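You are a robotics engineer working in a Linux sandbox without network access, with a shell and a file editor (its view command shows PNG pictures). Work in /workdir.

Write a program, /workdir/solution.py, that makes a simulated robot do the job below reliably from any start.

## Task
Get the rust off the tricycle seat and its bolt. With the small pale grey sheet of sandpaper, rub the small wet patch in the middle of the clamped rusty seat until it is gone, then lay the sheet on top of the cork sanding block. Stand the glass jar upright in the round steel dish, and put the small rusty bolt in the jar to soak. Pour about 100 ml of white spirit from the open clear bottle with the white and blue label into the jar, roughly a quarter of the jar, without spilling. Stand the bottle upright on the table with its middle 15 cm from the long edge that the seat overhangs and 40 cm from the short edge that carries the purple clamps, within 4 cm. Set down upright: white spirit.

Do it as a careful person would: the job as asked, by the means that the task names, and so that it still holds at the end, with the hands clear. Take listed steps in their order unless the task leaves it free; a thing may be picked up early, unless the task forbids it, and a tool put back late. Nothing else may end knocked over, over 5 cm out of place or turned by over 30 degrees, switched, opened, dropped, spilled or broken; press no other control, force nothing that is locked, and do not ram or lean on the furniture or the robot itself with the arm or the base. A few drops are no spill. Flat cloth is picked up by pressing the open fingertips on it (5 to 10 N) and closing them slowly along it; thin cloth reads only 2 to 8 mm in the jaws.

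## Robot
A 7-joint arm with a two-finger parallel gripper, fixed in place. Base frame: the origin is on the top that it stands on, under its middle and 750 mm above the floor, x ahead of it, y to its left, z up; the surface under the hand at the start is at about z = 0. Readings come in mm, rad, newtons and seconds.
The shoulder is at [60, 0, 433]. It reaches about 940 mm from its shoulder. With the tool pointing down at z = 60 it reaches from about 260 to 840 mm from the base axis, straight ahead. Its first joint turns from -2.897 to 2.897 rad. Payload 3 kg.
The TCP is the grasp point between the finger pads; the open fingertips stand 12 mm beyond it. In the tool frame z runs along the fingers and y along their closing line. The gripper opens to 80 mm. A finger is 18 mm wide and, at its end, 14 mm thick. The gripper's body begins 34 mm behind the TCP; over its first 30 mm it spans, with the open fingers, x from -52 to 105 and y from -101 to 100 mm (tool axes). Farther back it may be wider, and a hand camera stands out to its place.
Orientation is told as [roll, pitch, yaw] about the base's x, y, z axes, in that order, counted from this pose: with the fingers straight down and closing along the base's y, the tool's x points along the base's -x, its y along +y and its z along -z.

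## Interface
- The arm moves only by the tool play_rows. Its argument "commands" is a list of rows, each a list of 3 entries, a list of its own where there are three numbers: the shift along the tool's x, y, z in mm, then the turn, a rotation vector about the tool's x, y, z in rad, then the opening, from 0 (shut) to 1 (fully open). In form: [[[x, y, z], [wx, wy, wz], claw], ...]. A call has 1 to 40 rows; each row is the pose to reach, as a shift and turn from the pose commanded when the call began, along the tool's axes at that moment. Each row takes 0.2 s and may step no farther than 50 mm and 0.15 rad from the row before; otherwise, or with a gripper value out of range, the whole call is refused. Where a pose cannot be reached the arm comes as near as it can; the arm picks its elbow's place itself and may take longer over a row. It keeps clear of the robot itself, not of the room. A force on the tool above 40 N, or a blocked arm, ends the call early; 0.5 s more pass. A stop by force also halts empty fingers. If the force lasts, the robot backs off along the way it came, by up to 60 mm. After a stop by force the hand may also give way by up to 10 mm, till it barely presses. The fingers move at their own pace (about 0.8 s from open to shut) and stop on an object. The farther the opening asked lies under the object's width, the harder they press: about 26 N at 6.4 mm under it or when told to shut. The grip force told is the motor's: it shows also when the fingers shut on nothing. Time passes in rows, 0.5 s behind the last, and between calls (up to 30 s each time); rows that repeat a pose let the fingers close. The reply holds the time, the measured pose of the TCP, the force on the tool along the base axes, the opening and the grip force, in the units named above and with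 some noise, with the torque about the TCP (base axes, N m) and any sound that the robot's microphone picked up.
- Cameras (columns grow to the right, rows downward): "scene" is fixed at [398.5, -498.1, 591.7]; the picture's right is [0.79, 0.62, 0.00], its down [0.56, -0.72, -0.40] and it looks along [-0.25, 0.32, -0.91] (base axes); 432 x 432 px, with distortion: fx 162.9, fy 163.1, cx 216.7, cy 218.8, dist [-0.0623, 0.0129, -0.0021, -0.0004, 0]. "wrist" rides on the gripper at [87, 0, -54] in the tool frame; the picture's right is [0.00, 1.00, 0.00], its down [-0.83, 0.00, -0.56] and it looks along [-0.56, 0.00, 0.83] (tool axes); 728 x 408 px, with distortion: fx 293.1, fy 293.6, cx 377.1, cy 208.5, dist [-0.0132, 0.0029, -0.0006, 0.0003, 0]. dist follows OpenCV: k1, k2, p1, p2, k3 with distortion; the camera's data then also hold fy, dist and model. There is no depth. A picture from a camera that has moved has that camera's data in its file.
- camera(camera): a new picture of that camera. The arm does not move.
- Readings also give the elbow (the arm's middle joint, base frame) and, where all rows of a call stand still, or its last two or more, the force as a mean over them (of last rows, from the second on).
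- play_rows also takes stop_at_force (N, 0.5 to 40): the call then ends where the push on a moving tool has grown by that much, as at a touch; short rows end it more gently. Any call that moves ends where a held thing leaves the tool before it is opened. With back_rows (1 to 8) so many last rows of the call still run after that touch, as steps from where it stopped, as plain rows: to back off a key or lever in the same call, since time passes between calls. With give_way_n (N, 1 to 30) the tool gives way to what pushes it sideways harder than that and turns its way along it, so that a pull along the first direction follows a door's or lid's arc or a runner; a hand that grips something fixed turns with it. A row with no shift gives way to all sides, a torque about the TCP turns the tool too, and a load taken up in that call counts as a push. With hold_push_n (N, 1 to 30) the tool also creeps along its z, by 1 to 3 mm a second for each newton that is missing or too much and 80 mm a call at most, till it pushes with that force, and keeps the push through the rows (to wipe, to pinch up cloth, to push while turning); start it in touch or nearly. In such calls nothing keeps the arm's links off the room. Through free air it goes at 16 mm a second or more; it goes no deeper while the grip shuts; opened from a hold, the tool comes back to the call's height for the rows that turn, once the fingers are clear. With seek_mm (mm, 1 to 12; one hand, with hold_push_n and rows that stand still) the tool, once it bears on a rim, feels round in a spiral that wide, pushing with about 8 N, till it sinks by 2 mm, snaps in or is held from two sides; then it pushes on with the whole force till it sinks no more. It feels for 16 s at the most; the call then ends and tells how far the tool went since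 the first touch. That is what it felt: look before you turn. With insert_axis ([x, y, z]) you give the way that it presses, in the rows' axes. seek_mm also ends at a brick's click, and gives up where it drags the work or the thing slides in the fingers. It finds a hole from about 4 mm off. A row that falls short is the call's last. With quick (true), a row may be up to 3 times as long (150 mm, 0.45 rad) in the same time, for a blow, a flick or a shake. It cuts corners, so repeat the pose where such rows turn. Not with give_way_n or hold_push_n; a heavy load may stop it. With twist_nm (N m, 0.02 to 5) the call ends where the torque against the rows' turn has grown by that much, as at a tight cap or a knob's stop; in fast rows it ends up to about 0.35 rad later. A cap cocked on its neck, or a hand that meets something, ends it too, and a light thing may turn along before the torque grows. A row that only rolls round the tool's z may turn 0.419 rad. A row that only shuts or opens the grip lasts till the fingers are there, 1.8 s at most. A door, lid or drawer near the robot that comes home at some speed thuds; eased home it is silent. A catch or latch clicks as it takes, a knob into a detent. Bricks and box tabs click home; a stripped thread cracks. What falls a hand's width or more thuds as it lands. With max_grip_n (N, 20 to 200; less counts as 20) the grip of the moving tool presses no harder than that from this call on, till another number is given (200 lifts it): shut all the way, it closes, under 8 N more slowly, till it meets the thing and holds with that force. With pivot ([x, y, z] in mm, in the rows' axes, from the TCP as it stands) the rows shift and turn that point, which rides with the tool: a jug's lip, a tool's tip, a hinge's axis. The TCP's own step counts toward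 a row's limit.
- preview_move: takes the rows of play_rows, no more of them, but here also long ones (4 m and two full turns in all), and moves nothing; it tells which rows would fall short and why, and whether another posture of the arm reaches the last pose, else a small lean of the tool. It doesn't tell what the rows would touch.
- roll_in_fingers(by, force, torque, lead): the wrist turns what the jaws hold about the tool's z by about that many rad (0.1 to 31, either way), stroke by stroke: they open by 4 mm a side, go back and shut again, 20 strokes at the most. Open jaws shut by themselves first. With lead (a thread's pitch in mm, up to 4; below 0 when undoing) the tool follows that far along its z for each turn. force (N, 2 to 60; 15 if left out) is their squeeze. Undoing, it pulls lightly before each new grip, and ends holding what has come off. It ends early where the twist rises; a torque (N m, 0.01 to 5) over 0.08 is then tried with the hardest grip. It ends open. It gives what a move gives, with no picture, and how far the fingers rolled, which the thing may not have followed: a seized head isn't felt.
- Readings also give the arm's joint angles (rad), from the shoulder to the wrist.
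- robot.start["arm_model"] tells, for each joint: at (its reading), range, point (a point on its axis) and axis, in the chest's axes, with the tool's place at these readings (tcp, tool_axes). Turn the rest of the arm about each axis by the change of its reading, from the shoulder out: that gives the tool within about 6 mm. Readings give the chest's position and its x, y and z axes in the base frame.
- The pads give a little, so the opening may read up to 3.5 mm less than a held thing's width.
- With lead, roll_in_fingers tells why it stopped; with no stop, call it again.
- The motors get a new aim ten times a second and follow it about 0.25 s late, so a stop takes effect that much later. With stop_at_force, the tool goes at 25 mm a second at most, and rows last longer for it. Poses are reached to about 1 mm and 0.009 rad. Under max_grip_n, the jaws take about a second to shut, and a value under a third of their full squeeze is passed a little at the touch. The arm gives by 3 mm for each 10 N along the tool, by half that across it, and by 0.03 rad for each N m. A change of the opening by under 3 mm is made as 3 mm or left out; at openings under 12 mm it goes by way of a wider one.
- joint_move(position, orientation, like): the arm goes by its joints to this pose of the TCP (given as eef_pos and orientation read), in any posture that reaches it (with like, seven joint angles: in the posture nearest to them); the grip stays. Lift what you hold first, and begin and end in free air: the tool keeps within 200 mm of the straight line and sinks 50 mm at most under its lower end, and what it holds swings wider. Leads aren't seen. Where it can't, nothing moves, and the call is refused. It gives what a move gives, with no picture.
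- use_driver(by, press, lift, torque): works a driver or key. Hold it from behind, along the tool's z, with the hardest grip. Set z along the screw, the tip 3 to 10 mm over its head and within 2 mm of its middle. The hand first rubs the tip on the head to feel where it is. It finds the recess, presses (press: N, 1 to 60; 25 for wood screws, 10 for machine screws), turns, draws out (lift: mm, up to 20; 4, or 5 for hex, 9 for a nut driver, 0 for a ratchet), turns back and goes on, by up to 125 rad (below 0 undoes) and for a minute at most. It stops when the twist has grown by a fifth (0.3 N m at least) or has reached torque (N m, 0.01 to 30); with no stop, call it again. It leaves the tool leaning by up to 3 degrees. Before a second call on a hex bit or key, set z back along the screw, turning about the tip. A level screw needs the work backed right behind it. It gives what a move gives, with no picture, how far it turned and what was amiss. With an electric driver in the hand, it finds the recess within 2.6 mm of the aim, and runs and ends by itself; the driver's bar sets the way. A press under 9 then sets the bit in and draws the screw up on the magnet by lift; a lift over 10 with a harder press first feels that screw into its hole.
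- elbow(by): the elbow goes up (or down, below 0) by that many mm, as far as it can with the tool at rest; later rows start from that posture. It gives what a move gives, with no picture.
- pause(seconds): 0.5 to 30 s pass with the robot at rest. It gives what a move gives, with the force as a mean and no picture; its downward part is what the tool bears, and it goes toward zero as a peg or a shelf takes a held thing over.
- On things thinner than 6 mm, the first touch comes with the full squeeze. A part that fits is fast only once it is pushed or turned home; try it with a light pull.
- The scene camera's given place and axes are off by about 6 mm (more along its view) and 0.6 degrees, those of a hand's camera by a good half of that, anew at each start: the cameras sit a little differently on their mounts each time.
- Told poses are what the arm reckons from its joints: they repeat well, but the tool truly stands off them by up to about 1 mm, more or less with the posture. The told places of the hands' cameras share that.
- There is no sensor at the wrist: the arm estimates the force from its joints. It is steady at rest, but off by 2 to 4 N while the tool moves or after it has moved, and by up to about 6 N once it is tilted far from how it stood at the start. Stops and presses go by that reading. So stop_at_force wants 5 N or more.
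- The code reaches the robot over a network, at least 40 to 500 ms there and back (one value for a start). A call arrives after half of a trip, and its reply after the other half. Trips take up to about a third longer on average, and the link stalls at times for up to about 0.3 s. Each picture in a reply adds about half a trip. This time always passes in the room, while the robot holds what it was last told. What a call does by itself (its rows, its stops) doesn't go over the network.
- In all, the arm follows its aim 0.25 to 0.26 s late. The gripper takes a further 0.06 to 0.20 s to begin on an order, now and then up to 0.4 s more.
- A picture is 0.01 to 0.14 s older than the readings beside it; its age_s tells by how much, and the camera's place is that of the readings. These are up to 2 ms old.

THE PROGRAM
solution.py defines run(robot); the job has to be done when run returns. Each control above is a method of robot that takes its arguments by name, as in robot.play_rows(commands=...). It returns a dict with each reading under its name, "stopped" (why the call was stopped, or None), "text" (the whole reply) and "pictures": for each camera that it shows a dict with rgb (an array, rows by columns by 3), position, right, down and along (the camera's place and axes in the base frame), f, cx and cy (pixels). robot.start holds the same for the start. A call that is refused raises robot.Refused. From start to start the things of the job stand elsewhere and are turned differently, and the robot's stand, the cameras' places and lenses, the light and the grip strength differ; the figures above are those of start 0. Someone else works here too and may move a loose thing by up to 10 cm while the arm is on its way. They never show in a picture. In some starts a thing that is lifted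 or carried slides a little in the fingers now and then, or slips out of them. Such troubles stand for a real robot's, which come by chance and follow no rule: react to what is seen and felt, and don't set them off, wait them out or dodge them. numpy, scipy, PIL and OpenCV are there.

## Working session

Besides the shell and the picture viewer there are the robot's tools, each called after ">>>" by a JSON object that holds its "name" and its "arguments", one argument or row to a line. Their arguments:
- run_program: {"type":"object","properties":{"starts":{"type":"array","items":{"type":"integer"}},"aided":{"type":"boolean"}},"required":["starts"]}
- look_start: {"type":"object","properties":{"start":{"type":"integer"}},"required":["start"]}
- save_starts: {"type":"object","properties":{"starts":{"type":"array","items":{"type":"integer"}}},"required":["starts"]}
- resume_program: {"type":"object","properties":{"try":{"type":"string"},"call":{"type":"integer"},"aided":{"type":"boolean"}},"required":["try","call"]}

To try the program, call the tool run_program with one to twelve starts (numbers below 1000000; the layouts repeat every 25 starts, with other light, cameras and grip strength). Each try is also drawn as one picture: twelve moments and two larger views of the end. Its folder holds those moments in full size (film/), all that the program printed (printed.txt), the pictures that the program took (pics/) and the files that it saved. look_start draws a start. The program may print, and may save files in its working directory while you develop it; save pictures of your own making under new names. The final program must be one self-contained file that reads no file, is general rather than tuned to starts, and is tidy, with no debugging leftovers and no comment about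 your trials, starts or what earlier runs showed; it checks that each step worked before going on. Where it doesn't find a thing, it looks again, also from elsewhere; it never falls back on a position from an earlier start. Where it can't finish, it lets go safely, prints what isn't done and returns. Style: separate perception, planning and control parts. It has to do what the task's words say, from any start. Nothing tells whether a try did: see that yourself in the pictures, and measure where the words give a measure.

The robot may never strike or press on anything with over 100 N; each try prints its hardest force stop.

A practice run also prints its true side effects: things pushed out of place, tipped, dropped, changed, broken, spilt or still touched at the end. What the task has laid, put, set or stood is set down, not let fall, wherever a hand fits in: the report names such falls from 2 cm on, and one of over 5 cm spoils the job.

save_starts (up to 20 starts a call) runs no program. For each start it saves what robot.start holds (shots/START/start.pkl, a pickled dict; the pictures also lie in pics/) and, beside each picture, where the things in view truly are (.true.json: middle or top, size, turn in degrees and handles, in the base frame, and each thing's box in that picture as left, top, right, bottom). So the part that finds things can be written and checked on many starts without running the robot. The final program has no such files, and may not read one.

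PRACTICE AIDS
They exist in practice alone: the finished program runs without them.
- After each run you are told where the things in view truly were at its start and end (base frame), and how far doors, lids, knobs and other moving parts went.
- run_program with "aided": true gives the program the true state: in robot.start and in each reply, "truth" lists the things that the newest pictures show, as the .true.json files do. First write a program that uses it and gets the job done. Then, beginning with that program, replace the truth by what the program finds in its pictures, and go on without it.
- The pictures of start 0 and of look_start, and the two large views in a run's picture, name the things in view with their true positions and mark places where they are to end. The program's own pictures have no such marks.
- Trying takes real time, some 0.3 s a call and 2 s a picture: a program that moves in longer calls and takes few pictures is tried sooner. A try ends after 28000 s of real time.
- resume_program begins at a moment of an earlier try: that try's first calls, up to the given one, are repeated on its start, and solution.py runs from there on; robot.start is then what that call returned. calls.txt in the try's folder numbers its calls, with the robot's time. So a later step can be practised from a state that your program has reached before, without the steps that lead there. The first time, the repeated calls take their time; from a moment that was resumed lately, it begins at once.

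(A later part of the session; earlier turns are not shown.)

View /workdir/v/rs083.png

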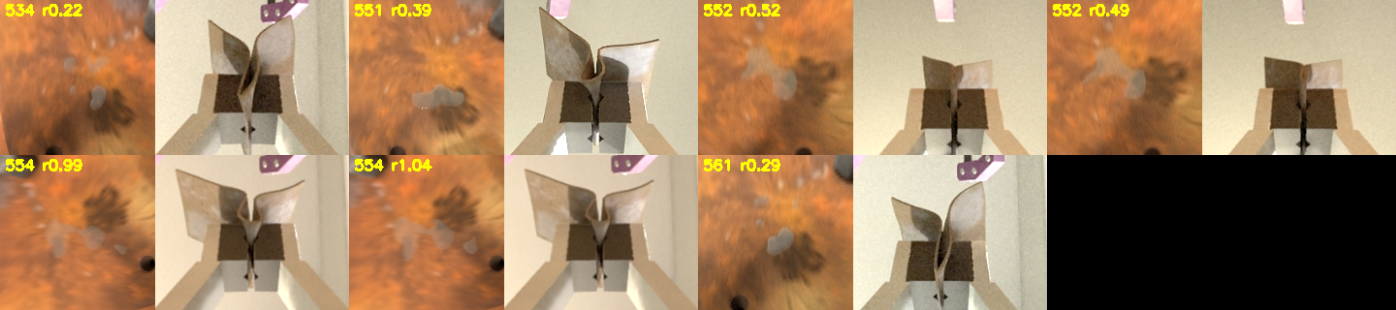

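View /workdir/v/ver083.png

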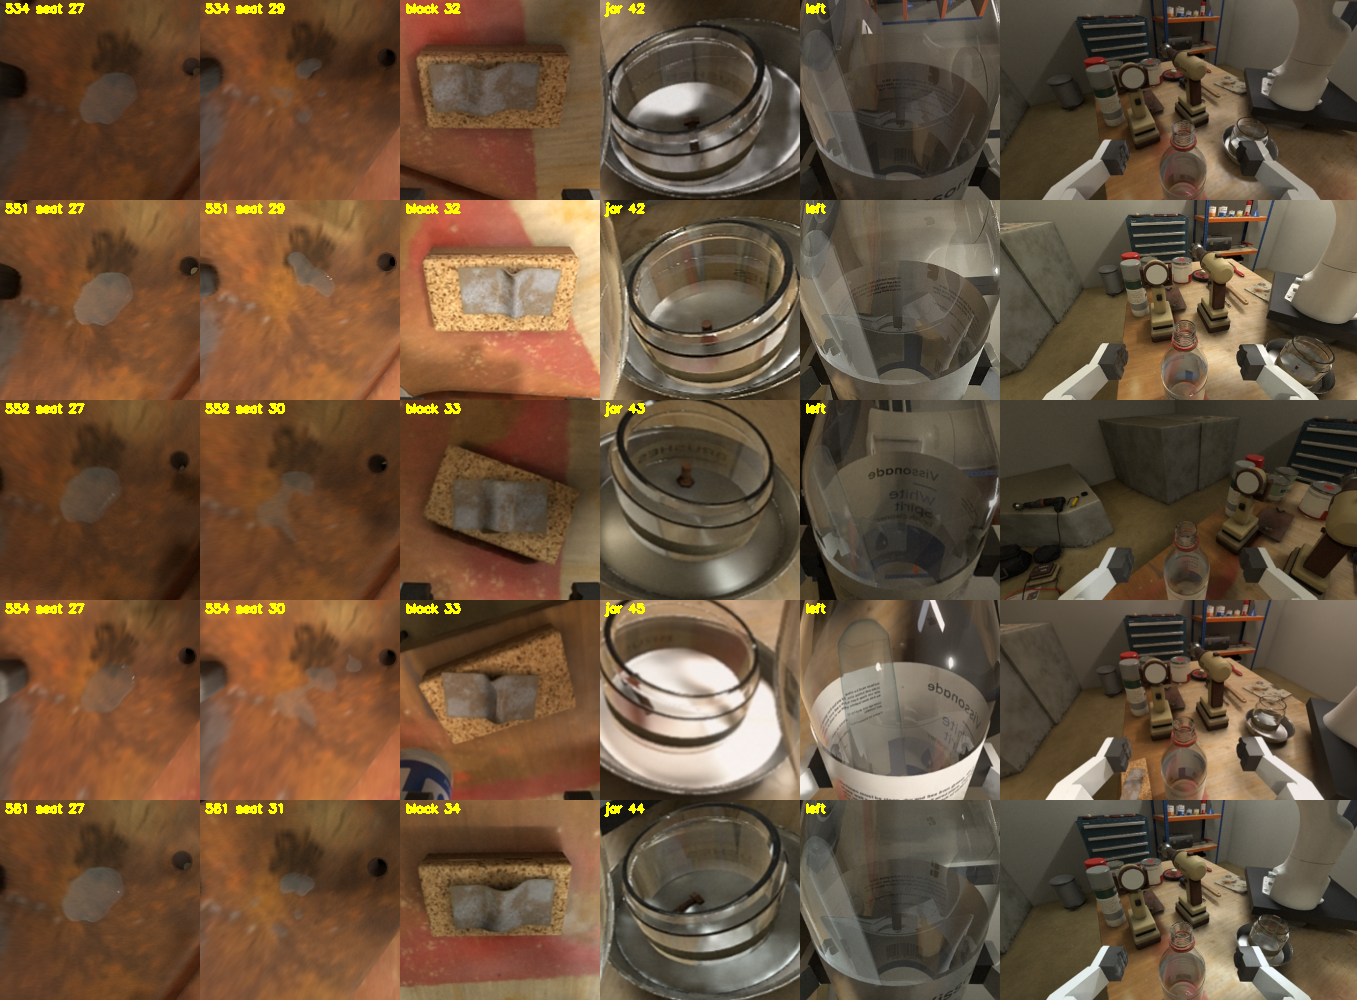

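```bash
cd /workdir && cat src/t_job.py | sed -n 1,260p
```

```text
class Pouring:
    """Tips the held bottle over the jar, and tells from the shore line in it how much has run out."""

    VOLUMES = np.arange(2.5, 700, 2.5)
    CLEAR_SHORE = 0.5

    def __init__(self, arm, scout):
        self.arm, self.scout = arm, scout
        self.full = self.left = self.lay_path = None
        self.tilt, self.head = 0.0, 3.0

    def tip(self, tilt, turn=0.06):
        waypoints, self.tilt = self.lay_path().between(self.tilt, tilt), tilt
        self.arm.move(waypoints, step=15, turn=turn)

    def gauge(self, tilts, least, most):
        """The volume in the bottle and how clearly it shows; the tilts end before one at which it would run out."""
        hold, evidences = self.scout.hold, []
        volumes = self.VOLUMES[(self.VOLUMES >= least) & (self.VOLUMES <= most)]
        volume, clearness = 0.0, 0.0
        for tilt in tilts:
            if len(evidences) > 1 and clearness > self.CLEAR_SHORE and volume > Liquid(tilt).kept(1.0):
                break
            self.tip(tilt)
            self.arm.pause(1.0)
            view = self.scout.view()
            hold.refit(view)
            evidences.append(shore_evidence(view, hold.bottle, volumes))
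            evidence = np.mean(evidences, 0)
            volume, clearness = volumes[evidence.argmax()], evidence.max()
        return volume, clearness

    def pour_once(self, wanted):
        """Lets most of what is too much in the bottle run out, and measures what is left."""
        aim = wanted + 0.12 * (self.left - wanted)
        tilt = min(tilt_keeping(aim, self.head), PourPath.TILTS[-1])
        self.tip(min(tilt_keeping(self.left, 2.0), tilt))
        self.tip(tilt, 0.002)
        self.arm.pause(4.0)
        expected = min(Liquid(tilt).kept(self.head), self.left)
        tilts = tilt_keeping(expected, 0.0) - np.array([2, 6, 10]) * DEG
        volume, clearness = self.gauge(tilts, Liquid(tilt).kept(-2.0) - 10, self.left + 8)
        self.left = volume if clearness > 0.5 * self.CLEAR_SHORE else expected
        self.head = min(np.arange(0, 10, 0.25), key=lambda head: abs(Liquid(tilt).kept(head) - self.left))

    def run(self, lay_path):
        """The path is laid anew for each move, since the bottle may shift in the fingers."""
        self.lay_path, self.tilt = lay_path, 0.0
        try:
            if self.full is None:
                self.full = self.left = self.gauge(np.array([76, 82, 86, 88]) * DEG, 50, 450)[0]
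            wanted = max(self.full - POUR_VOLUME, 0.0)
            for _ in range(6):
                if self.left < wanted + 6:
                    break
                self.pour_once(wanted)
        finally:
            self.tip(0.0)
        if abs(self.full - self.left - POUR_VOLUME) > 25:
            raise Trouble(f"about {self.full - self.left:.0f} ml have run out")


class Job:
    """The steps of the job. Each can be begun again from wherever trouble has left things."""

    ATTEMPTS = 5
    DRY, THIN_REST = 0.05, 0.55

    def __init__(self, robot):
        self.troubles = (Trouble, robot.Refused)
        self.arm, self.scene = Arm(robot), Scene()
        self.scout = Scout(self.arm, Planner(Kinematics(robot.start)), self.scene)
        self.pouring = Pouring(self.arm, self.scout)
        self.patch, self.wet_share = None, 0.0
        self.pinch_depths = itertools.cycle((2.0, 2.7, 1.5))

    @property
    def steps(self):
        return [("finding the things on the bench", self.scout.survey),
                ("rubbing the wet patch off the seat", self.rub_patch),
                ("laying the sheet on the block", self.lay_sheet),
                ("standing the jar in the dish", self.stand_jar),
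                ("putting the bolt in the jar", self.soak_bolt),
                ("pouring the white spirit into the jar", self.pour),
                ("standing the bottle at its place", self.stand_bottle)]

    def run(self):
        for number, (_, step) in enumerate(self.steps):
            if not self.attempt(self.clear_doubts, step):
                self.attempt(self.let_go)
                print("Not done:", "; ".join(words for words, _ in self.steps[number:]))
                break
        else:
            print("All steps are carried out.")
        if self.wet_share > self.DRY:
            print(f"Left on the seat: wet spots that the soaked sheet does not take up, "
                  f"about {self.wet_share:.0%} of the patch's area.")

    def attempt(self, *steps):
        """Tries the steps till they work; after a second trouble, what is held is doubted and so taken anew."""
        for count in range(self.ATTEMPTS):
            try:
                for step in steps:
                    step()
                return True
            except self.troubles as trouble:
                print("Trouble:", trouble)
                if isinstance(trouble, Lost):
                    break
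                self.recover(trouble)
                if count and self.scout.hold:
                    self.scene.unsure.add(self.scout.hold.NAME)
        return False

    def clear_doubts(self):
        """Looks for the things in doubt; what is held is set down first if it is one, or has to stay upright."""
        for name in [name for name in self.scene.things if name in self.scene.unsure]:
            if self.scout.hold and (self.scout.hold.UPRIGHT or self.scout.hold.NAME == name):
                self.let_go()
            with suppress(Lost):
                self.scout.locate(name)

    def holds_still(self):
        hold = self.scout.hold
        return hold is not None and hold.WIDTHS[0] <= self.arm.width <= hold.WIDTHS[1]

    def check_grip(self):
        if not self.holds_still():
            raise Trouble(f"the {self.scout.hold.NAME} is not in the fingers")

    def recover(self, trouble):
        """Notes a dead end, or a lost thing as lying somewhere under the hand, and backs the hand off."""
        arm, hold, things = self.arm, self.scout.hold, self.scene.things
        try:
            if isinstance(trouble, FellShort):
                self.scout.planner.dead_ends.append(arm.joints)
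            if isinstance(trouble, (FellShort, NoWay)):
                arm.raise_elbow()
            if hold is not None and not self.holds_still():
                self.scout.hold = None
                if hold.NAME == "bolt" and self.scene.jar_in_dish and apart(arm.place, things["jar"].place) < 28:
                    del things["bolt"]
                else:
                    self.scene.lose(hold.NAME, arm.place)
                    arm.grip(hold.OPENING)
            if self.scout.hold is None and arm.place[2] < 250:
                arm.follow(shifted(arm.pose, -60 * arm.axes[:, 2]), step=15)
            arm.follow(raised(arm.pose, np.clip(300 - arm.place[2], 0, 50)), step=15)
        except self.troubles as trouble:
            print("Trouble in backing off:", trouble)

    def let_go(self):
        """Sets down what is held on a free part of the bench."""
        hold = self.scout.hold
        if hold is not None:
            spots = self.scene.bare_spots(hold.NAME)
            self.set_down(self.scout.go([[hold.put(spot, self.scout.obstacles())] for spot in spots])[1])

    def pick(self, holds, then):
        """Takes a thing, unless it is held, in the hold that best suits the stages that follow."""
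        if self.scout.hold is not None:
            return self.scout.hold
        arm, name = self.arm, holds[0].NAME
        arm.grip(holds[0].OPENING)

        def ways(thing):
            return [[hold.take(thing, self.scene.obstacles(name)), *then(hold)] for hold in holds]

        way, (_, near, grasp, *_, lifted) = self.scout.approach(name, ways)
        hold = holds[way]
        arm.opening = hold.OPENING
        arm.move(near, step=25)
        if name == "sheet":
            arm.touch(grasp, 6)
            arm.pinch(at_height(lifted[:3] - grasp[:3], 0), next(self.pinch_depths))
        else:
            if name == "bottle":
                grasp = self.line_up(hold, grasp)
            if (arm.feel(grasp, 6.0, 8.0) or 0) > 4:
                self.scene.unsure.add(name)
                raise Trouble(f"the hand met something on its way to the {name}")
            arm.grip(hold.WIDTHS[1] + 4 if name != "bottle" else FULL_OPENING)
            arm.shut(hold.SQUEEZE)
        self.scout.hold = hold
        self.check_grip()
        if name == "jar":
            self.check_side(hold)
        if self.scene.things[name].place[2] == 0:
            self.scene.vacated.setdefault(name, self.scene.things[name].place)
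        arm.move(raised(arm.pose, lifted[2] - arm.place[2]), step=10)
        self.check_grip()
        return hold

    def check_side(self, hold):
        """Lets go of the jar if it has been moved so that its opposite wall is in the fingers."""
        planned = self.scene.things["jar"].place
        here, opposite = jar_fits(self.scout.view(), [planned, at_height(2 * self.arm.place - planned, planned[2])])
        if opposite > here + 0.15:
            self.arm.grip(hold.OPENING)
            raise Trouble("the jar stands on the wrong side of the fingers")

    def line_up(self, hold, grasp):
        """Centres the open fingers on the bottle from right before it; returns the pose for the grasp."""
        view = self.scout.view()
        middle = grasp[:3] + axes_of(grasp) @ hold.bottle.middle
        guess = BottlePose((middle - view.hand_place) @ view.hand_axes, UP @ view.hand_axes)
        seen, score = fit_bottle(view, guess, np.array([1.0, 3.0, 3.0, 1e-3, 2e-3, 2e-3]))
        if score < 1.5:
            self.scene.unsure.add("bottle")
            raise Trouble("the bottle is not before the fingers")
        shift = at_height(view.placed(seen).middle - middle, 0)
        self.arm.move(shifted(grasp, shift - heading(grasp[3]) * 55), step=15)
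        return shifted(grasp, shift)

    def set_down(self, route):
        """Lowers what is held along a route till it rests, lets it go and draws the hand back."""
        arm, hold = self.arm, self.scout.hold
        _, near, down, *away = route
        arm.move(near, step=15)
        self.check_grip()
        foot = down[:3] - hold.at(np.zeros(3), down[3])[:3]
        arm.touch(down, *hold.SLACK)
        self.scout.hold = None
        self.scene.expect(hold.NAME, foot)
        if hold.NAME == "sheet":
            arm.stroke(np.r_[0, np.linspace(4, hold.RELEASE_OPENING, 14), [hold.RELEASE_OPENING] * 2], 5.0)
        else:
            arm.grip(hold.RELEASE_OPENING)
        arm.move(away[0], step=12)
        arm.move(away[1], step=25)

    def inspect_seat(self, target, used=()):
        self.scout.look_from(target, 165, (22, 27, 34, 45), used)
        return self.scout.view_past_load()

    def find_patch(self):
        used = []
        for _ in range(3):
            patch = Patch(self.inspect_seat(self.scene.seat.place, used), self.scene.seat.place)
            if patch.contrast > Patch.PLAIN:
                return patch
            used.append(self.arm.angles[0])
        raise Trouble("the wet patch is not to be seen")

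    def room_to_pinch(self, sheet):
        """Whether the upright hand could pinch the sheet along its length, with the full drag."""
        return self.scout.can_go([[SheetHold().take(sheet, self.scene.obstacles("sheet"), SheetHold.DRAGS[:1])]])

    def slide_sheet(self):
        """Shifts or turns the sheet on the bench to where there is room to pinch it."""
        arm, hold, solids = self.arm, SheetHold(), self.scene.obstacles("sheet")

        def ways(sheet):
            return [[hold.slide(sheet, moved, solids), hold.take(moved, solids, hold.DRAGS[:1])]
                    for moved in itertools.islice(filter(self.room_to_pinch, self.scene.slides("sheet")), 8)]

        arm.grip(hold.SLIDE_OPENING)
        _, (_, near, first, last, lifted) = self.scout.approach("sheet", ways)
        arm.move(near, step=25)
        arm.touch(first, 6)
```

```bash
cd /workdir && sed -n 1,140p src/q_routes.py; cat rs.py
```

```text
CAMERA_PLACE, CAMERA_PITCH = np.array([87.0, 0.0, -54.0]), 34.2 * DEG


def outward(place):
    return float(bearing(place[:2] - ARM_TRUNK.place))


def within_reach(place, nearest=350.0, farthest=680.0):
    radius = np.clip(apart(place, ARM_TRUNK.place), nearest, farthest)
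    return at_height(ARM_TRUNK.place, place[2]) + heading(outward(place)) * radius


def aimed(tool_pose, target, up, aside):
    """The pose, shifted level till the target shows by these angles off the middle of the picture."""
    axes = axes_of(tool_pose)
    eye = tool_pose[:3] + axes @ CAMERA_PLACE
    ray = axes @ [np.sin(up - CAMERA_PITCH), np.tan(aside), np.cos(up - CAMERA_PITCH)]
    return shifted(tool_pose, target - eye - ray * (target[2] - eye[2]) / ray[2])


def panorama(place):
    """Ways to turn the upright hand about itself, high over a place."""
    place = within_reach(at_height(place, 420))
    arcs = [np.array([pose(place, outward(place) + turn * DEG) for turn in range(first, last + 1, 40)])
            for first, last in ((-100, 180), (-80, 160), (-40, 120))]
    return [[Stage(np.array([arc, arc[::-1]]), [], np.full(2, 0.5 * k), heights=(0,))] for k, arc in enumerate(arcs)]


def stereo_look(target, yaw, heights, solids):
    """Ways to two poses side by side that look at a target from above, about along a yaw."""
    routes, costs = [], []
    for (rank, height), turn in itertools.product(enumerate(heights), np.array([0, -30, 30]) * DEG):
        place = within_reach(at_height(target - heading(yaw + turn) * height / 2, height))
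        middle = pose(place, bearing(target - place))
        step = axes_of(middle)[:, 1] * height * 0.075
        routes.append([shifted(middle, -step), shifted(middle, step)])
        costs.append(0.3 * rank + abs(turn))
    return [[Stage(np.array(routes), solids, np.array(costs), heights=(0, 400))]]


def near_look(target, distance, elevations, solids, load, used=(), up=0.0):
    """Ways to see a target an angle up from the picture's middle, best from a new side with nothing in between."""
    ways = []
    for rank, elevation in enumerate(np.array(elevations) * DEG):
        routes, costs = [], []
        for yaw in around(12):
            sight = distance * (UP * np.sin(elevation) - heading(yaw) * np.cos(elevation))
            angles = pose(np.zeros(3), yaw, np.pi / 2 - elevation - CAMERA_PITCH + up)
            routes.append([shifted(angles, target + sight - axes_of(angles) @ CAMERA_PLACE)])
            line = target + np.linspace(0.15, 1, 12)[:, None] * sight
            gap = min(solid.distance(line).min() for solid in [*solids, STAND_PLATE] if solid.distance(target) > 1)
            costs.append(0.3 * rank + np.clip(1 - gap / 35, 0, 1.5) + sum(abs(wrap(yaw - old)) < 1 for old in used))
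        ways.append([Stage(np.array(routes), solids, np.array(costs), load)])
    return ways


class Hold:
    """A way to hold a thing. Its routes go by a pose with a good view and a near one to that of the grasp."""

    NAME, OPENING, RELEASE_OPENING, WIDTHS = None, FULL_OPENING, FULL_OPENING, (0.0, 0.0)
    RISE, LIFT, LOWERING, SLACK = 25.0, 50.0, 30.0, (25.0, 8.0)
    CARRY = dict(margin=15)
    PACE = {}
    UPRIGHT, SQUEEZE = False, 200.0

    def __init__(self, lean=0.0):
        self.lean = lean

    @property
    def cost(self):
        return abs(self.lean)

    @property
    def spheres(self):
        return finger_spheres(self.WIDTHS[1])

    @property
    def bulk(self):
        """Points round what is held, in tool axes."""
        directions = np.vstack([np.eye(3), -np.eye(3)])
        return (self.spheres[:, None, :3] + (self.spheres[:, None, 3:] + 5) * directions).reshape(-1, 3)

    def at(self, foot, yaw):
        """The tool's pose while the thing rests on the point foot."""
        raise NotImplementedError

    def with_point_on(self, point, spot, yaw):
        angles = pose(np.zeros(3), yaw, self.lean)
        return shifted(angles, spot - axes_of(angles) @ point)

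    def grasps(self, thing):
        return [self.at(thing.place, yaw) for yaw in around(24)]

    def way_in(self, grasp):
        near = raised(grasp, self.RISE)
        return [shifted(near, -75 * axes_of(grasp)[:, 2]), near]

    def way_down(self, down):
        return self.way_in(raised(down, self.LOWERING - self.RISE))

    def take(self, thing, solids):
        routes = [[*self.way_in(grasp), grasp, raised(grasp, self.LIFT)] for grasp in self.grasps(thing)]
        return Stage(np.array(routes), solids, self.cost, finger_spheres(self.OPENING), margin=15, touched=[thing])

    def put(self, foot, solids, yaws=around(24), costs=0.0, touched=()):
        downs = [self.at(foot, yaw) for yaw in yaws]
        routes = [[*self.way_down(down), down, *self.way_in(down)[::-1]] for down in downs]
        return Stage(np.array(routes), solids, costs, self.spheres, touched=list(touched), release=2,
                     load_after=finger_spheres(self.RELEASE_OPENING), **self.CARRY)


class SheetHold(Hold):
    """The sheet pinched into a fold; the fingers lean about their closing line, askew to the sheet's length."""

    NAME, WIDTHS = "sheet", (1.0, 9.0)
    LIFT, LOWERING, CIRCLE, STROKE = 60.0, 35.0, 10.0, 54.0
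    DRAGS, SLIDE_OPENING = ((18, 0.0), (9, 0.6), (0, 1.2)), 18.0

    def __init__(self, lean=0.0, skew=0.0):
        super().__init__(lean)
        self.skew = skew
        self.OPENING = 50.0 if abs(skew) < 30 * DEG else 36.0
        self.RELEASE_OPENING = self.OPENING + 6

    @classmethod
    def all(cls):
        holds = [cls(lean * DEG, skew * DEG) for lean in (0, 20, -20, -35, -50) for skew in (0, -25, 25, -45, 45)]
        return sorted(holds, key=lambda hold: hold.cost)

    @property
    def cost(self):
        return 2 * abs(self.lean) + 2.2 * abs(self.skew)

    def at(self, foot, yaw):
        return self.with_point_on(np.array([FINGER_HALF_WIDTH * np.sign(self.lean), 0, TIP]), foot, yaw)

    def yaws(self, thing):
        return thing.yaw + self.skew + np.array([-1, 1]) * np.pi / 2

    def grasps(self, thing):
"""rs.py run...: seat views of self-contained runs, with wet_look maps"""
from ver import *
def views(run):
    S=int(run.split('start')[-1]);W,yaw,th,_=world(S);fs=sorted(glob.glob(run+'/pics/*wrist.json'));P=W(-619,239,17);out=[]
    for f in fs:
        c=json.load(open(f));p=np.array(c['position'])
        if np.linalg.norm(p-P)<215 and p[2]<150:
            v=load(f)
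            if np.abs((v.project(np.array([P]))[0]-[364,204])/[364,204]).max()<0.7: out.append(v)
    return S,W,out
if __name__=='__main__':
    ims=[]
    for run in sorted(sum([glob.glob(f'runs/{a}*') for a in sys.argv[1:]],[])):
        S,W,V=views(run);p=Patch(V[0],W(-622,240,16))
        for v in (V[0],V[-1]):
            if v is not V[0]: v.hide(v.at_hand(SheetHold().bulk))
            rgb=v.sample(v.rgb,p.grid.at(17)).clip(0,255).astype(np.uint8)
            look,seen=Overhead([v],p.grid).fused(SEAT_TOP+1,wet_look);ring=ndimage.binary_dilation(p.cells,iterations=15)&~p.cells&seen
            m=((blur(look,1.5)-np.median(look[ring]))/p.contrast*128+64).clip(0,255).astype(np.uint8);m=np.dstack([m]*3);m[...,0][m[...,0]>128]=255;m[~seen]=(0,0,90);a=p.cells|p.rust;m[a&~ndimage.binary_erosion(a)]=(0,255,0)
            ims+=[label(rgb,f'{S} n{len(V)} c{p.contrast:.2f} r{p.rest(v)[0]:.2f}',0.5),m]
    sheet(ims,8,scale=0.72)
```

```bash
cd /workdir && sed -n 260,360p src/t_job.py; sed -n 140,200p src/q_routes.py; grep -n "class Patch" -A62 src/e_room.py
```

```text
        arm.touch(first, 6)
        pressed = raised(np.array([first, last]), arm.place[2] - first[2] - 0.5)
        arm.move(pressed, raised(pressed[1], 15), step=5)
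        arm.move(lifted, step=15)
        self.scout.see("sheet")

    def take_sheet(self):
        others, things = self.scene.obstacles, self.scene.things
        with suppress(NoWay):
            for _ in range(2):
                if self.scout.hold or things["sheet"].place[2] > 0 or self.room_to_pinch(things["sheet"]):
                    break
                self.slide_sheet()
        return self.pick(SheetHold.all(), lambda hold: [hold.wipe(self.patch.place, others("sheet", "seat")),
                                                        hold.lay(things["block"], others("sheet", "block"))])

    def rub_patch(self):
        """The sheet soaks, goes round and is drawn off slowly; once it is full, more rubbing would only smear."""
        arm = self.arm
        self.patch = self.patch or self.find_patch()
        hold, spot, before = self.take_sheet(), self.patch.place, np.inf
        for _ in range(3):
            _, (_, down, _, end, lifted) = self.scout.go([[hold.wipe(spot, self.scout.obstacles("seat"))]])
            arm.move(raised(down, 25), step=20)
            arm.touch(down, 8)
            arm.rub(np.vstack([[down] * 20, hold.circles(down), np.linspace(down, end, 56)]), 4.5)
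            arm.move(lifted, step=15)
            self.check_grip()
            self.wet_share, spot = self.patch.rest(self.inspect_seat(self.patch.place))
            if self.wet_share < self.THIN_REST or self.wet_share > before - 0.1:
                break
            before = self.wet_share

    def lay_sheet(self):
        hold = self.take_sheet()
        self.set_down(self.scout.approach("block", lambda block: [[hold.lay(block, self.scout.obstacles("block"))]])[1])
        block, sheet = self.scout.see("block"), self.scout.see("sheet")
        if sheet.place[2] < block.top or block.distance(at_height(sheet.place, 0)) > -8:
            raise Trouble("the sheet does not lie well on the block")

    def make_room(self):
        """Moves the bolt aside if the jar, once in the dish, would leave the hand no way to it."""
        scout, things = self.scout, self.scene.things
        if scout.hold is None and "bolt" in things:
            jar = Solid(JarHold.spot(things["dish"], things["bolt"]), JAR_RADIUS + 10, DISH_FLOOR + JAR_HEIGHT)
            solids = scout.obstacles("bolt", "jar") + [jar]
            if not scout.can_go([[hold.take(things["bolt"], solids)] for hold in BoltHold.all()]):
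                self.pick(BoltHold.all(), lambda hold: [])
        if isinstance(scout.hold, BoltHold):
            self.let_go()
            scout.see("bolt")

    def stand_jar(self):
        things = self.scene.things

        def into(dish, hold):
            return [hold.put(hold.spot(dish, things.get("bolt")), self.scene.obstacles("jar"))]

        self.make_room()
        hold = self.pick(JarHold.all(), lambda hold: into(things["dish"], hold))
        self.set_down(self.scout.approach("dish", lambda dish: [into(dish, hold)])[1])
        self.scout.see("jar")
        if not self.scene.jar_in_dish:
            raise Trouble("the jar does not stand in the dish")

    def drop_bolt(self):
        """The fingers open only a little in the jar's neck, and shut again to feel that the bolt has left."""
        arm = self.arm
        _, (_, near, down, *away) = self.scout.approach("jar", lambda jar: [
            [hold.drop(jar, self.scout.obstacles("jar"))] for hold in BoltHold.all()])
        arm.move(near, step=15)
        self.check_grip()
        if (arm.feel(down, 4.0, 5.0) or 0) > 15:
            raise Trouble("the bolt does not go into the jar's mouth")
        arm.grip(BoltHold.DROP_OPENING)
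        arm.grip(0.0)
        if self.holds_still():
            raise Trouble("the bolt has not left the fingers")
        self.scout.hold = None
        del self.scene.things["bolt"]
        arm.move(away[0], step=12)
        arm.move(away[1], step=25)

    def soak_bolt(self):
        if "bolt" in self.scene.things:
            self.pick(BoltHold.all(), lambda hold: [])
            self.drop_bolt()
        self.scout.see("jar")

    def bottle_stages(self, hold, slant=None):
        """Pouring at a slant, if one is given, and standing the bottle at its place."""
        scene = self.scene
        spot = scene.free_spot(scene.bottle_goal, "bottle")
        pour = [hold.pour(scene.things["jar"], scene.obstacles("bottle", "jar"), slant)] if slant else []
        return [*pour, hold.put(spot, scene.obstacles("bottle"))]

    def check_jar(self, hold):
        """Makes sure that the jar is still under the bottle, if the arm has room for a glance."""
        jar = self.scene.things["jar"]
        with suppress(NoWay):
            _, (_, aside, back) = self.scout.go([[hold.glance(self.arm.pose, jar, self.scout.obstacles())]])
    def grasps(self, thing):
        return [self.at(thing.place, yaw) for yaw in self.yaws(thing)]

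    @property
    def bulk(self):
        return np.array(list(itertools.product((-25, 25), (-30, 30), (0, 42))), float)

    def slide(self, thing, moved, solids):
        """The fingertips, pressed on the flat sheet, shift and turn it on the bench."""
        ends = [(self.at(thing.place, yaw), self.at(moved.place, yaw + moved.yaw - thing.yaw)) for yaw in around(24)]
        routes = [[*self.way_in(first), first, last, raised(last, self.LIFT)] for first, last in ends]
        return Stage(np.array(routes), solids, 0.0, finger_spheres(self.SLIDE_OPENING), margin=15, touched=[thing])

    def take(self, thing, solids, drags=DRAGS):
        """Pressed fingertips chatter unless they are drawn toward the robot, so room for that is preferred."""
        routes, costs = [], []
        for grasp, (drag, cost) in itertools.product(self.grasps(thing), drags):
            end = shifted(grasp, -heading(outward(grasp)) * drag)
            routes.append([*self.way_in(grasp), grasp, end, raised(end, self.LIFT)])
            costs.append(self.cost + cost)
        fingers = np.vstack([finger_spheres(self.OPENING), self.spheres])
        return Stage(np.array(routes), solids, np.array(costs), fingers, margin=15, touched=[thing])

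    def wipe(self, spot, solids):
        """Down on a spot, round it, and off it along the fold; at the end of the reach, a little short of it."""
        away, routes, costs = outward(spot), [], []
        for yaw, short, side in itertools.product(away + around(12), (0, 10, 20), (1, -1)):
            if side * np.cos(yaw - away) < 0.3:
                touch = self.at(spot - heading(away) * short, yaw)
                end = shifted(touch, heading(yaw) * side * self.STROKE)
                farthest = shifted(touch, heading(away) * self.CIRCLE)
                routes.append([raised(touch, 60), touch, farthest, end, raised(end, 60)])
                costs.append(short / 12)
        return Stage(np.array(routes), solids, np.array(costs), self.spheres, margin=10)

    def circles(self, touch):
        """Twice round a pose, from it and back to it."""
        angles = np.linspace(0, 4 * np.pi, 60)
        radii = self.CIRCLE * np.minimum(np.minimum(angles, angles[::-1]) / 2, 1)
        return np.array([shifted(touch, offset) for offset in heading(angles) * radii[:, None]])

    def lay(self, block, solids):
        turns = np.array([0, -20, 20, -40, 40]) * DEG
        return self.put(at_height(block.place, block.top), solids, (self.yaws(block) + turns[:, None]).ravel(),
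                        2 * np.repeat(np.abs(turns), 2), [block])


class JarHold(Hold):
    """The jar held by the wall of its neck, to one side of the fingers."""

    NAME, OPENING, RELEASE_OPENING, WIDTHS = "jar", 36.0, 30.0, (2.0, 12.0)
    RISE, LIFT, LOWERING, SLACK = 30.0, 25.0, DISH_HEIGHT + 8, (15.0, 8.0)
    CARRY = dict(heights=(0, 220, 360), margin=8, may_jump=False)
    PACE = dict(step=25, turn=0.1)
    UPRIGHT = True
    GRIP_RADIUS, GRIP_HEIGHT = 36.5, 96.0

    def __init__(self, lean, side):
        super().__init__(lean)
        self.side = side

78:class Patch:
79-    """The greyest spot near the middle of the seat, and what is still wet in and about it in later views."""
80-
81-    PLAIN, REACH, SMEARED = 0.25, 70.0, 0.6
82-
83-    def __init__(self, view, near):
84-        overhead = Overhead([view], Grid(near, 40 + self.REACH, 1.0))
85-        self.grid, shape = overhead.grid, overhead.distances(PATCH_RADIUS)
86-        stands_out = (overhead.mean(SEAT_TOP + 1, wet_look, shape < -3)
87-                      - overhead.mean(SEAT_TOP + 1, wet_look, (shape > 6) & (shape < 18)))
88-        overhead.allowed = np.linalg.norm(self.grid.xy - near[:2], axis=2) < 40
89-        place, self.contrast = overhead.best(stands_out)
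90-        look, seen = self.look(view)
91-        radii = np.linalg.norm(self.grid.xy - place[:2], axis=2)
92-        grey = look > np.median(look[radii < 10]) - 0.45 * self.contrast
93-        self.cells = ndimage.binary_opening(grey & (radii < 2 * PATCH_RADIUS), overhead.distances(5.0, rim=0) < 0)
94-        self.cells |= radii < 5
95-        self.place = at_height(self.grid.xy[self.cells].mean(0), SEAT_TOP)
96-        self.ring = ndimage.binary_dilation(self.cells, iterations=15) & ~self.cells
97-        self.rust = self.ring | (radii < self.REACH) & (ndimage.distance_transform_edt(seen & ~grey) > 10)
98-
99-    def look(self, view):
100-        look, seen = Overhead([view], self.grid).fused(SEAT_TOP + 1, wet_look)
101-        return blur(look, 1.5), seen
102-
103-    def rest(self, view):
104-        """The wet area as a share of the patch, with smears beside it counting less, and the largest spot's middle."""
105-        look, seen = self.look(view)
106-        if not (self.ring & seen).any():
107-            return 1.0, self.place
108-        grey = look > np.median(look[self.ring & seen]) + 0.5 * self.contrast
109-        wet = np.where(seen, grey & (self.cells | self.rust), self.cells)
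110-        spots, count = ndimage.label(wet)
111-        if not count:
112-            return 0.0, self.place
113-        largest = spots == 1 + np.bincount(spots[wet] - 1).argmax()
114-        share = np.where(self.cells, 1.0, self.SMEARED)[wet].sum() / self.cells.sum()
115-        return share, at_height(self.grid.xy[largest].mean(0), SEAT_TOP)
116-
117-
118-class Clutter:
119-    """Whatever else stands on the bench: the room that stereo shows to be taken, or does not show to be free."""
120-
121-    CELL = 10.0
122-    IGNORED = 35.0
123-    top = 300.0
124-
125-    def __init__(self, reliefs, corner, known):
126-        self.grid = Grid(corner.work_area, 720, self.CELL)
127-        levels = np.arange(self.IGNORED, self.top, self.CELL)
128-        points = np.stack([self.grid.at(z) for z in levels], 2)
129-        hits, passes = np.zeros((2, *points.shape[:3]))
130-        for relief in reliefs:
131-            under = levels - relief.heights(points)
132-            hits += np.abs(under) <= self.CELL
133-            passes += under > self.CELL
134-        ground = self.grid.at(0)
135-        bare = blur(Overhead([], self.grid, reliefs).level(0.0, 20.0), 1.0) > 0.25
136-        unseen = (hits + passes == 0) & (~bare & (corner.inside(ground) > 0))[..., None]
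137-        taken = (hits > passes) | ndimage.binary_opening(unseen, np.ones((3, 3, 3)))
138-        for solid in known:
139-            taken[replace(solid, wall=np.inf).distance(ground) < 30] = False
140-        groups = ndimage.label(taken)[0]
```

```bash
cd /workdir && cat src/r_arm.py; sed -n 1,12p runs/083_start554/calls.txt | cut -c1-200
```

```text
# ----------------------------------------------------------------------------------------------------------------------
# Control
# ----------------------------------------------------------------------------------------------------------------------

class Arm:
    """Drives the robot through poses and keeps its newest readings."""

    FIRM_GRIP, DRAG_STEP = 12.0, 1.6

    def __init__(self, robot):
        self.robot = robot
        self.reading = robot.start
        self.angles = np.array([robot.start["orientation"][2], 0.0, 0.0])
        self.opening = FULL_OPENING
        self.idle_push = 0.0

    @property
    def place(self):
        return np.array(self.reading["eef_pos"], float)

    @property
    def axes(self):
        return Rotation.from_euler("xyz", self.reading["orientation"]).as_matrix() @ TOOL_DOWN

    @property
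    def pose(self):
        return np.r_[self.place, self.angles]

    @property
    def joints(self):
        return np.array(self.reading["joint angles"], float)

    @property
    def width(self):
        return self.reading["gripper_width"]

    def rows(self, poses, openings=None, **options):
        """One row for each pose. Returns why the call was stopped, or None."""
        poses = np.atleast_2d(poses)
        openings = np.broadcast_to(self.opening if openings is None else openings, len(poses))
        place, axes = self.place, self.axes
        commands = [[(axes.T @ (row[:3] - place)).tolist(), rotvec(axes.T @ turned).tolist(),
                     float(opening / FULL_OPENING)]
                    for row, turned, opening in zip(poses, axes_of(poses), openings)]
        self.reading = self.robot.play_rows(commands=commands, **options)
        self.opening = self.width if self.reading["stopped"] and np.ptp(openings) else openings[-1]
        passed = np.vstack([np.r_[place, self.angles], poses])[::-1]
        self.angles = passed[np.linalg.norm(rotvec(self.axes.T @ axes_of(passed)), axis=1).argmin(), 3:]
        return self.reading["stopped"]

    def follow(self, waypoints, step=40.0, turn=0.12, **options):
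        """Goes through the waypoints by at most step mm and turn rad a row, starting and ending softly."""
        path = np.vstack([self.pose, waypoints])
        change = np.diff(path, axis=0)
        time = np.r_[0, np.cumsum(np.maximum(np.linalg.norm(change[:, :3], axis=1) / step,
                                             np.abs(change[:, 3:]).sum(1) / turn) + 1e-6)]
        count = int(np.ceil(time[-1])) + 1
        paces = np.r_[0.5, np.ones(count - 2), 0.5]
        moments = np.cumsum(paces) / paces.sum() * time[-1]
        poses = np.array([np.interp(moments, time, column) for column in path.T]).T
        for part in np.array_split(poses, (count + 39) // 40):
            stopped = self.rows(part, **options)
            if stopped:
                return stopped
            if np.linalg.norm(self.place - part[-1, :3]) > 12 and "hold_push_n" not in options:
                raise FellShort("the arm fell short")
        return None

    def move(self, *waypoints, **pace):
        stopped = self.follow(np.vstack(waypoints), **pace)
        if stopped:
            raise Trouble(f"a move was stopped: {stopped}")

    def jump(self, tool_pose, posture):
        with warnings.catch_warnings(action="ignore"):
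            orientation = Rotation.from_matrix(axes_of(tool_pose) @ TOOL_DOWN).as_euler("xyz")
        self.reading = self.robot.joint_move(position=tool_pose[:3].tolist(), orientation=orientation.tolist(),
                                             like=posture.tolist())
        self.angles = tool_pose[3:]

    def enter(self, plan, **pace):
        """Brings the tool to the first pose of the plan's route; tells whether the robot agreed to that."""
        self.move(plan.transit, **pace)
        if plan.entry is not None:
            try:
                self.jump(plan.route[0], plan.entry)
            except self.robot.Refused:
                return False
            plan.route = plan.route[1:]
            self.move(plan.route[0], **pace)
        return True

    def feel(self, tool_pose, step=3.0, force=6.0):
        """Goes gently toward a pose; returns how far from it something was met, or None."""
        for _ in range(2):
            if not self.follow(tool_pose, step, stop_at_force=force):
                return None
            short = float(np.linalg.norm(self.place - tool_pose[:3]))
            if short < 14:
                break
        return short

    def touch(self, down, early=25.0, late=8.0):
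        """Comes down till what is held, or the fingers, rest on something about at a pose."""
        self.idle_push = self.reading["force"][2]
        short = self.feel(raised(down, -late), force=5.0)
        if short is None or short > early + late:
            raise Trouble("the hand did not come to rest where it should")

    def press(self, poses, force, openings=None):
        """Rows under a steady push straight down, counted from what the arm read in free air before the touch."""
        push = float(np.clip(self.idle_push + force, 1, 12))
        stopped = self.rows(poses, openings, hold_push_n=push, insert_axis=(self.axes.T @ -UP).tolist())
        if stopped:
            raise Trouble(f"pressing was stopped: {stopped}")

    def pinch(self, drag, depth):
        """Presses the fingertips in by a depth, shuts them during a steady drag, and lifts them off at once."""
        count = max(round(np.linalg.norm(drag) / self.DRAG_STEP), 6)
        openings = np.r_[np.linspace(self.opening, 15, count - 3), 0, 0, 0]
        first = raised(self.pose, -depth)
        poses = np.linspace(first, shifted(first, drag), count + 1)[1:]
        if self.rows([*poses, raised(poses[-1], 5), raised(poses[-1], 12)], np.r_[openings, 0, 0]):
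            self.grip(0.0)

    def stroke(self, openings, force):
        """Slides the fingers along what they rest on, once the push has built up; more lightly if they bounce."""
        openings = np.r_[[openings[0]] * 5, openings]
        for share in (1.0, 0.7, 0.55):
            with suppress(Trouble):
                return self.press([self.pose] * len(openings), share * force, openings)
        raise Trouble("the fingers do not slide under a steady push")

    def rub(self, poses, force):
        """Follows level poses at the height where the push holds the tool."""
        for part in np.array_split(poses, (len(poses) + 39) // 40):
            self.press(raised(part, self.place[2] - part[0, 2]), force)

    def grip(self, opening):
        self.rows(self.pose, opening)

    def shut(self, squeeze):
        """Shuts the fingers in one stroke, which gives their full squeeze, up to a limit."""
        for _ in range(2):
            self.rows([self.pose] * 2, 0.0, max_grip_n=squeeze)
            if self.reading["grip_force"] > self.FIRM_GRIP:
                return
            self.grip(min(self.width + 10, FULL_OPENING))
        raise Trouble("the fingers do not squeeze")

    def raise_elbow(self):
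        self.reading = self.robot.elbow(by=120.0)

    def pause(self, seconds):
        self.reading = self.robot.pause(seconds=seconds)

    def picture(self):
        return self.robot.camera(camera="wrist")["pictures"]["wrist"]
1 1.4 s play_rows
2 1.7 s camera
3 4.1 s play_rows
4 4.4 s camera
5 6.9 s play_rows
6 7.2 s camera
7 9.6 s play_rows
8 9.9 s camera
9 12.2 s play_rows
10 12.5 s camera
11 14.9 s play_rows
12 15.2 s camera
```

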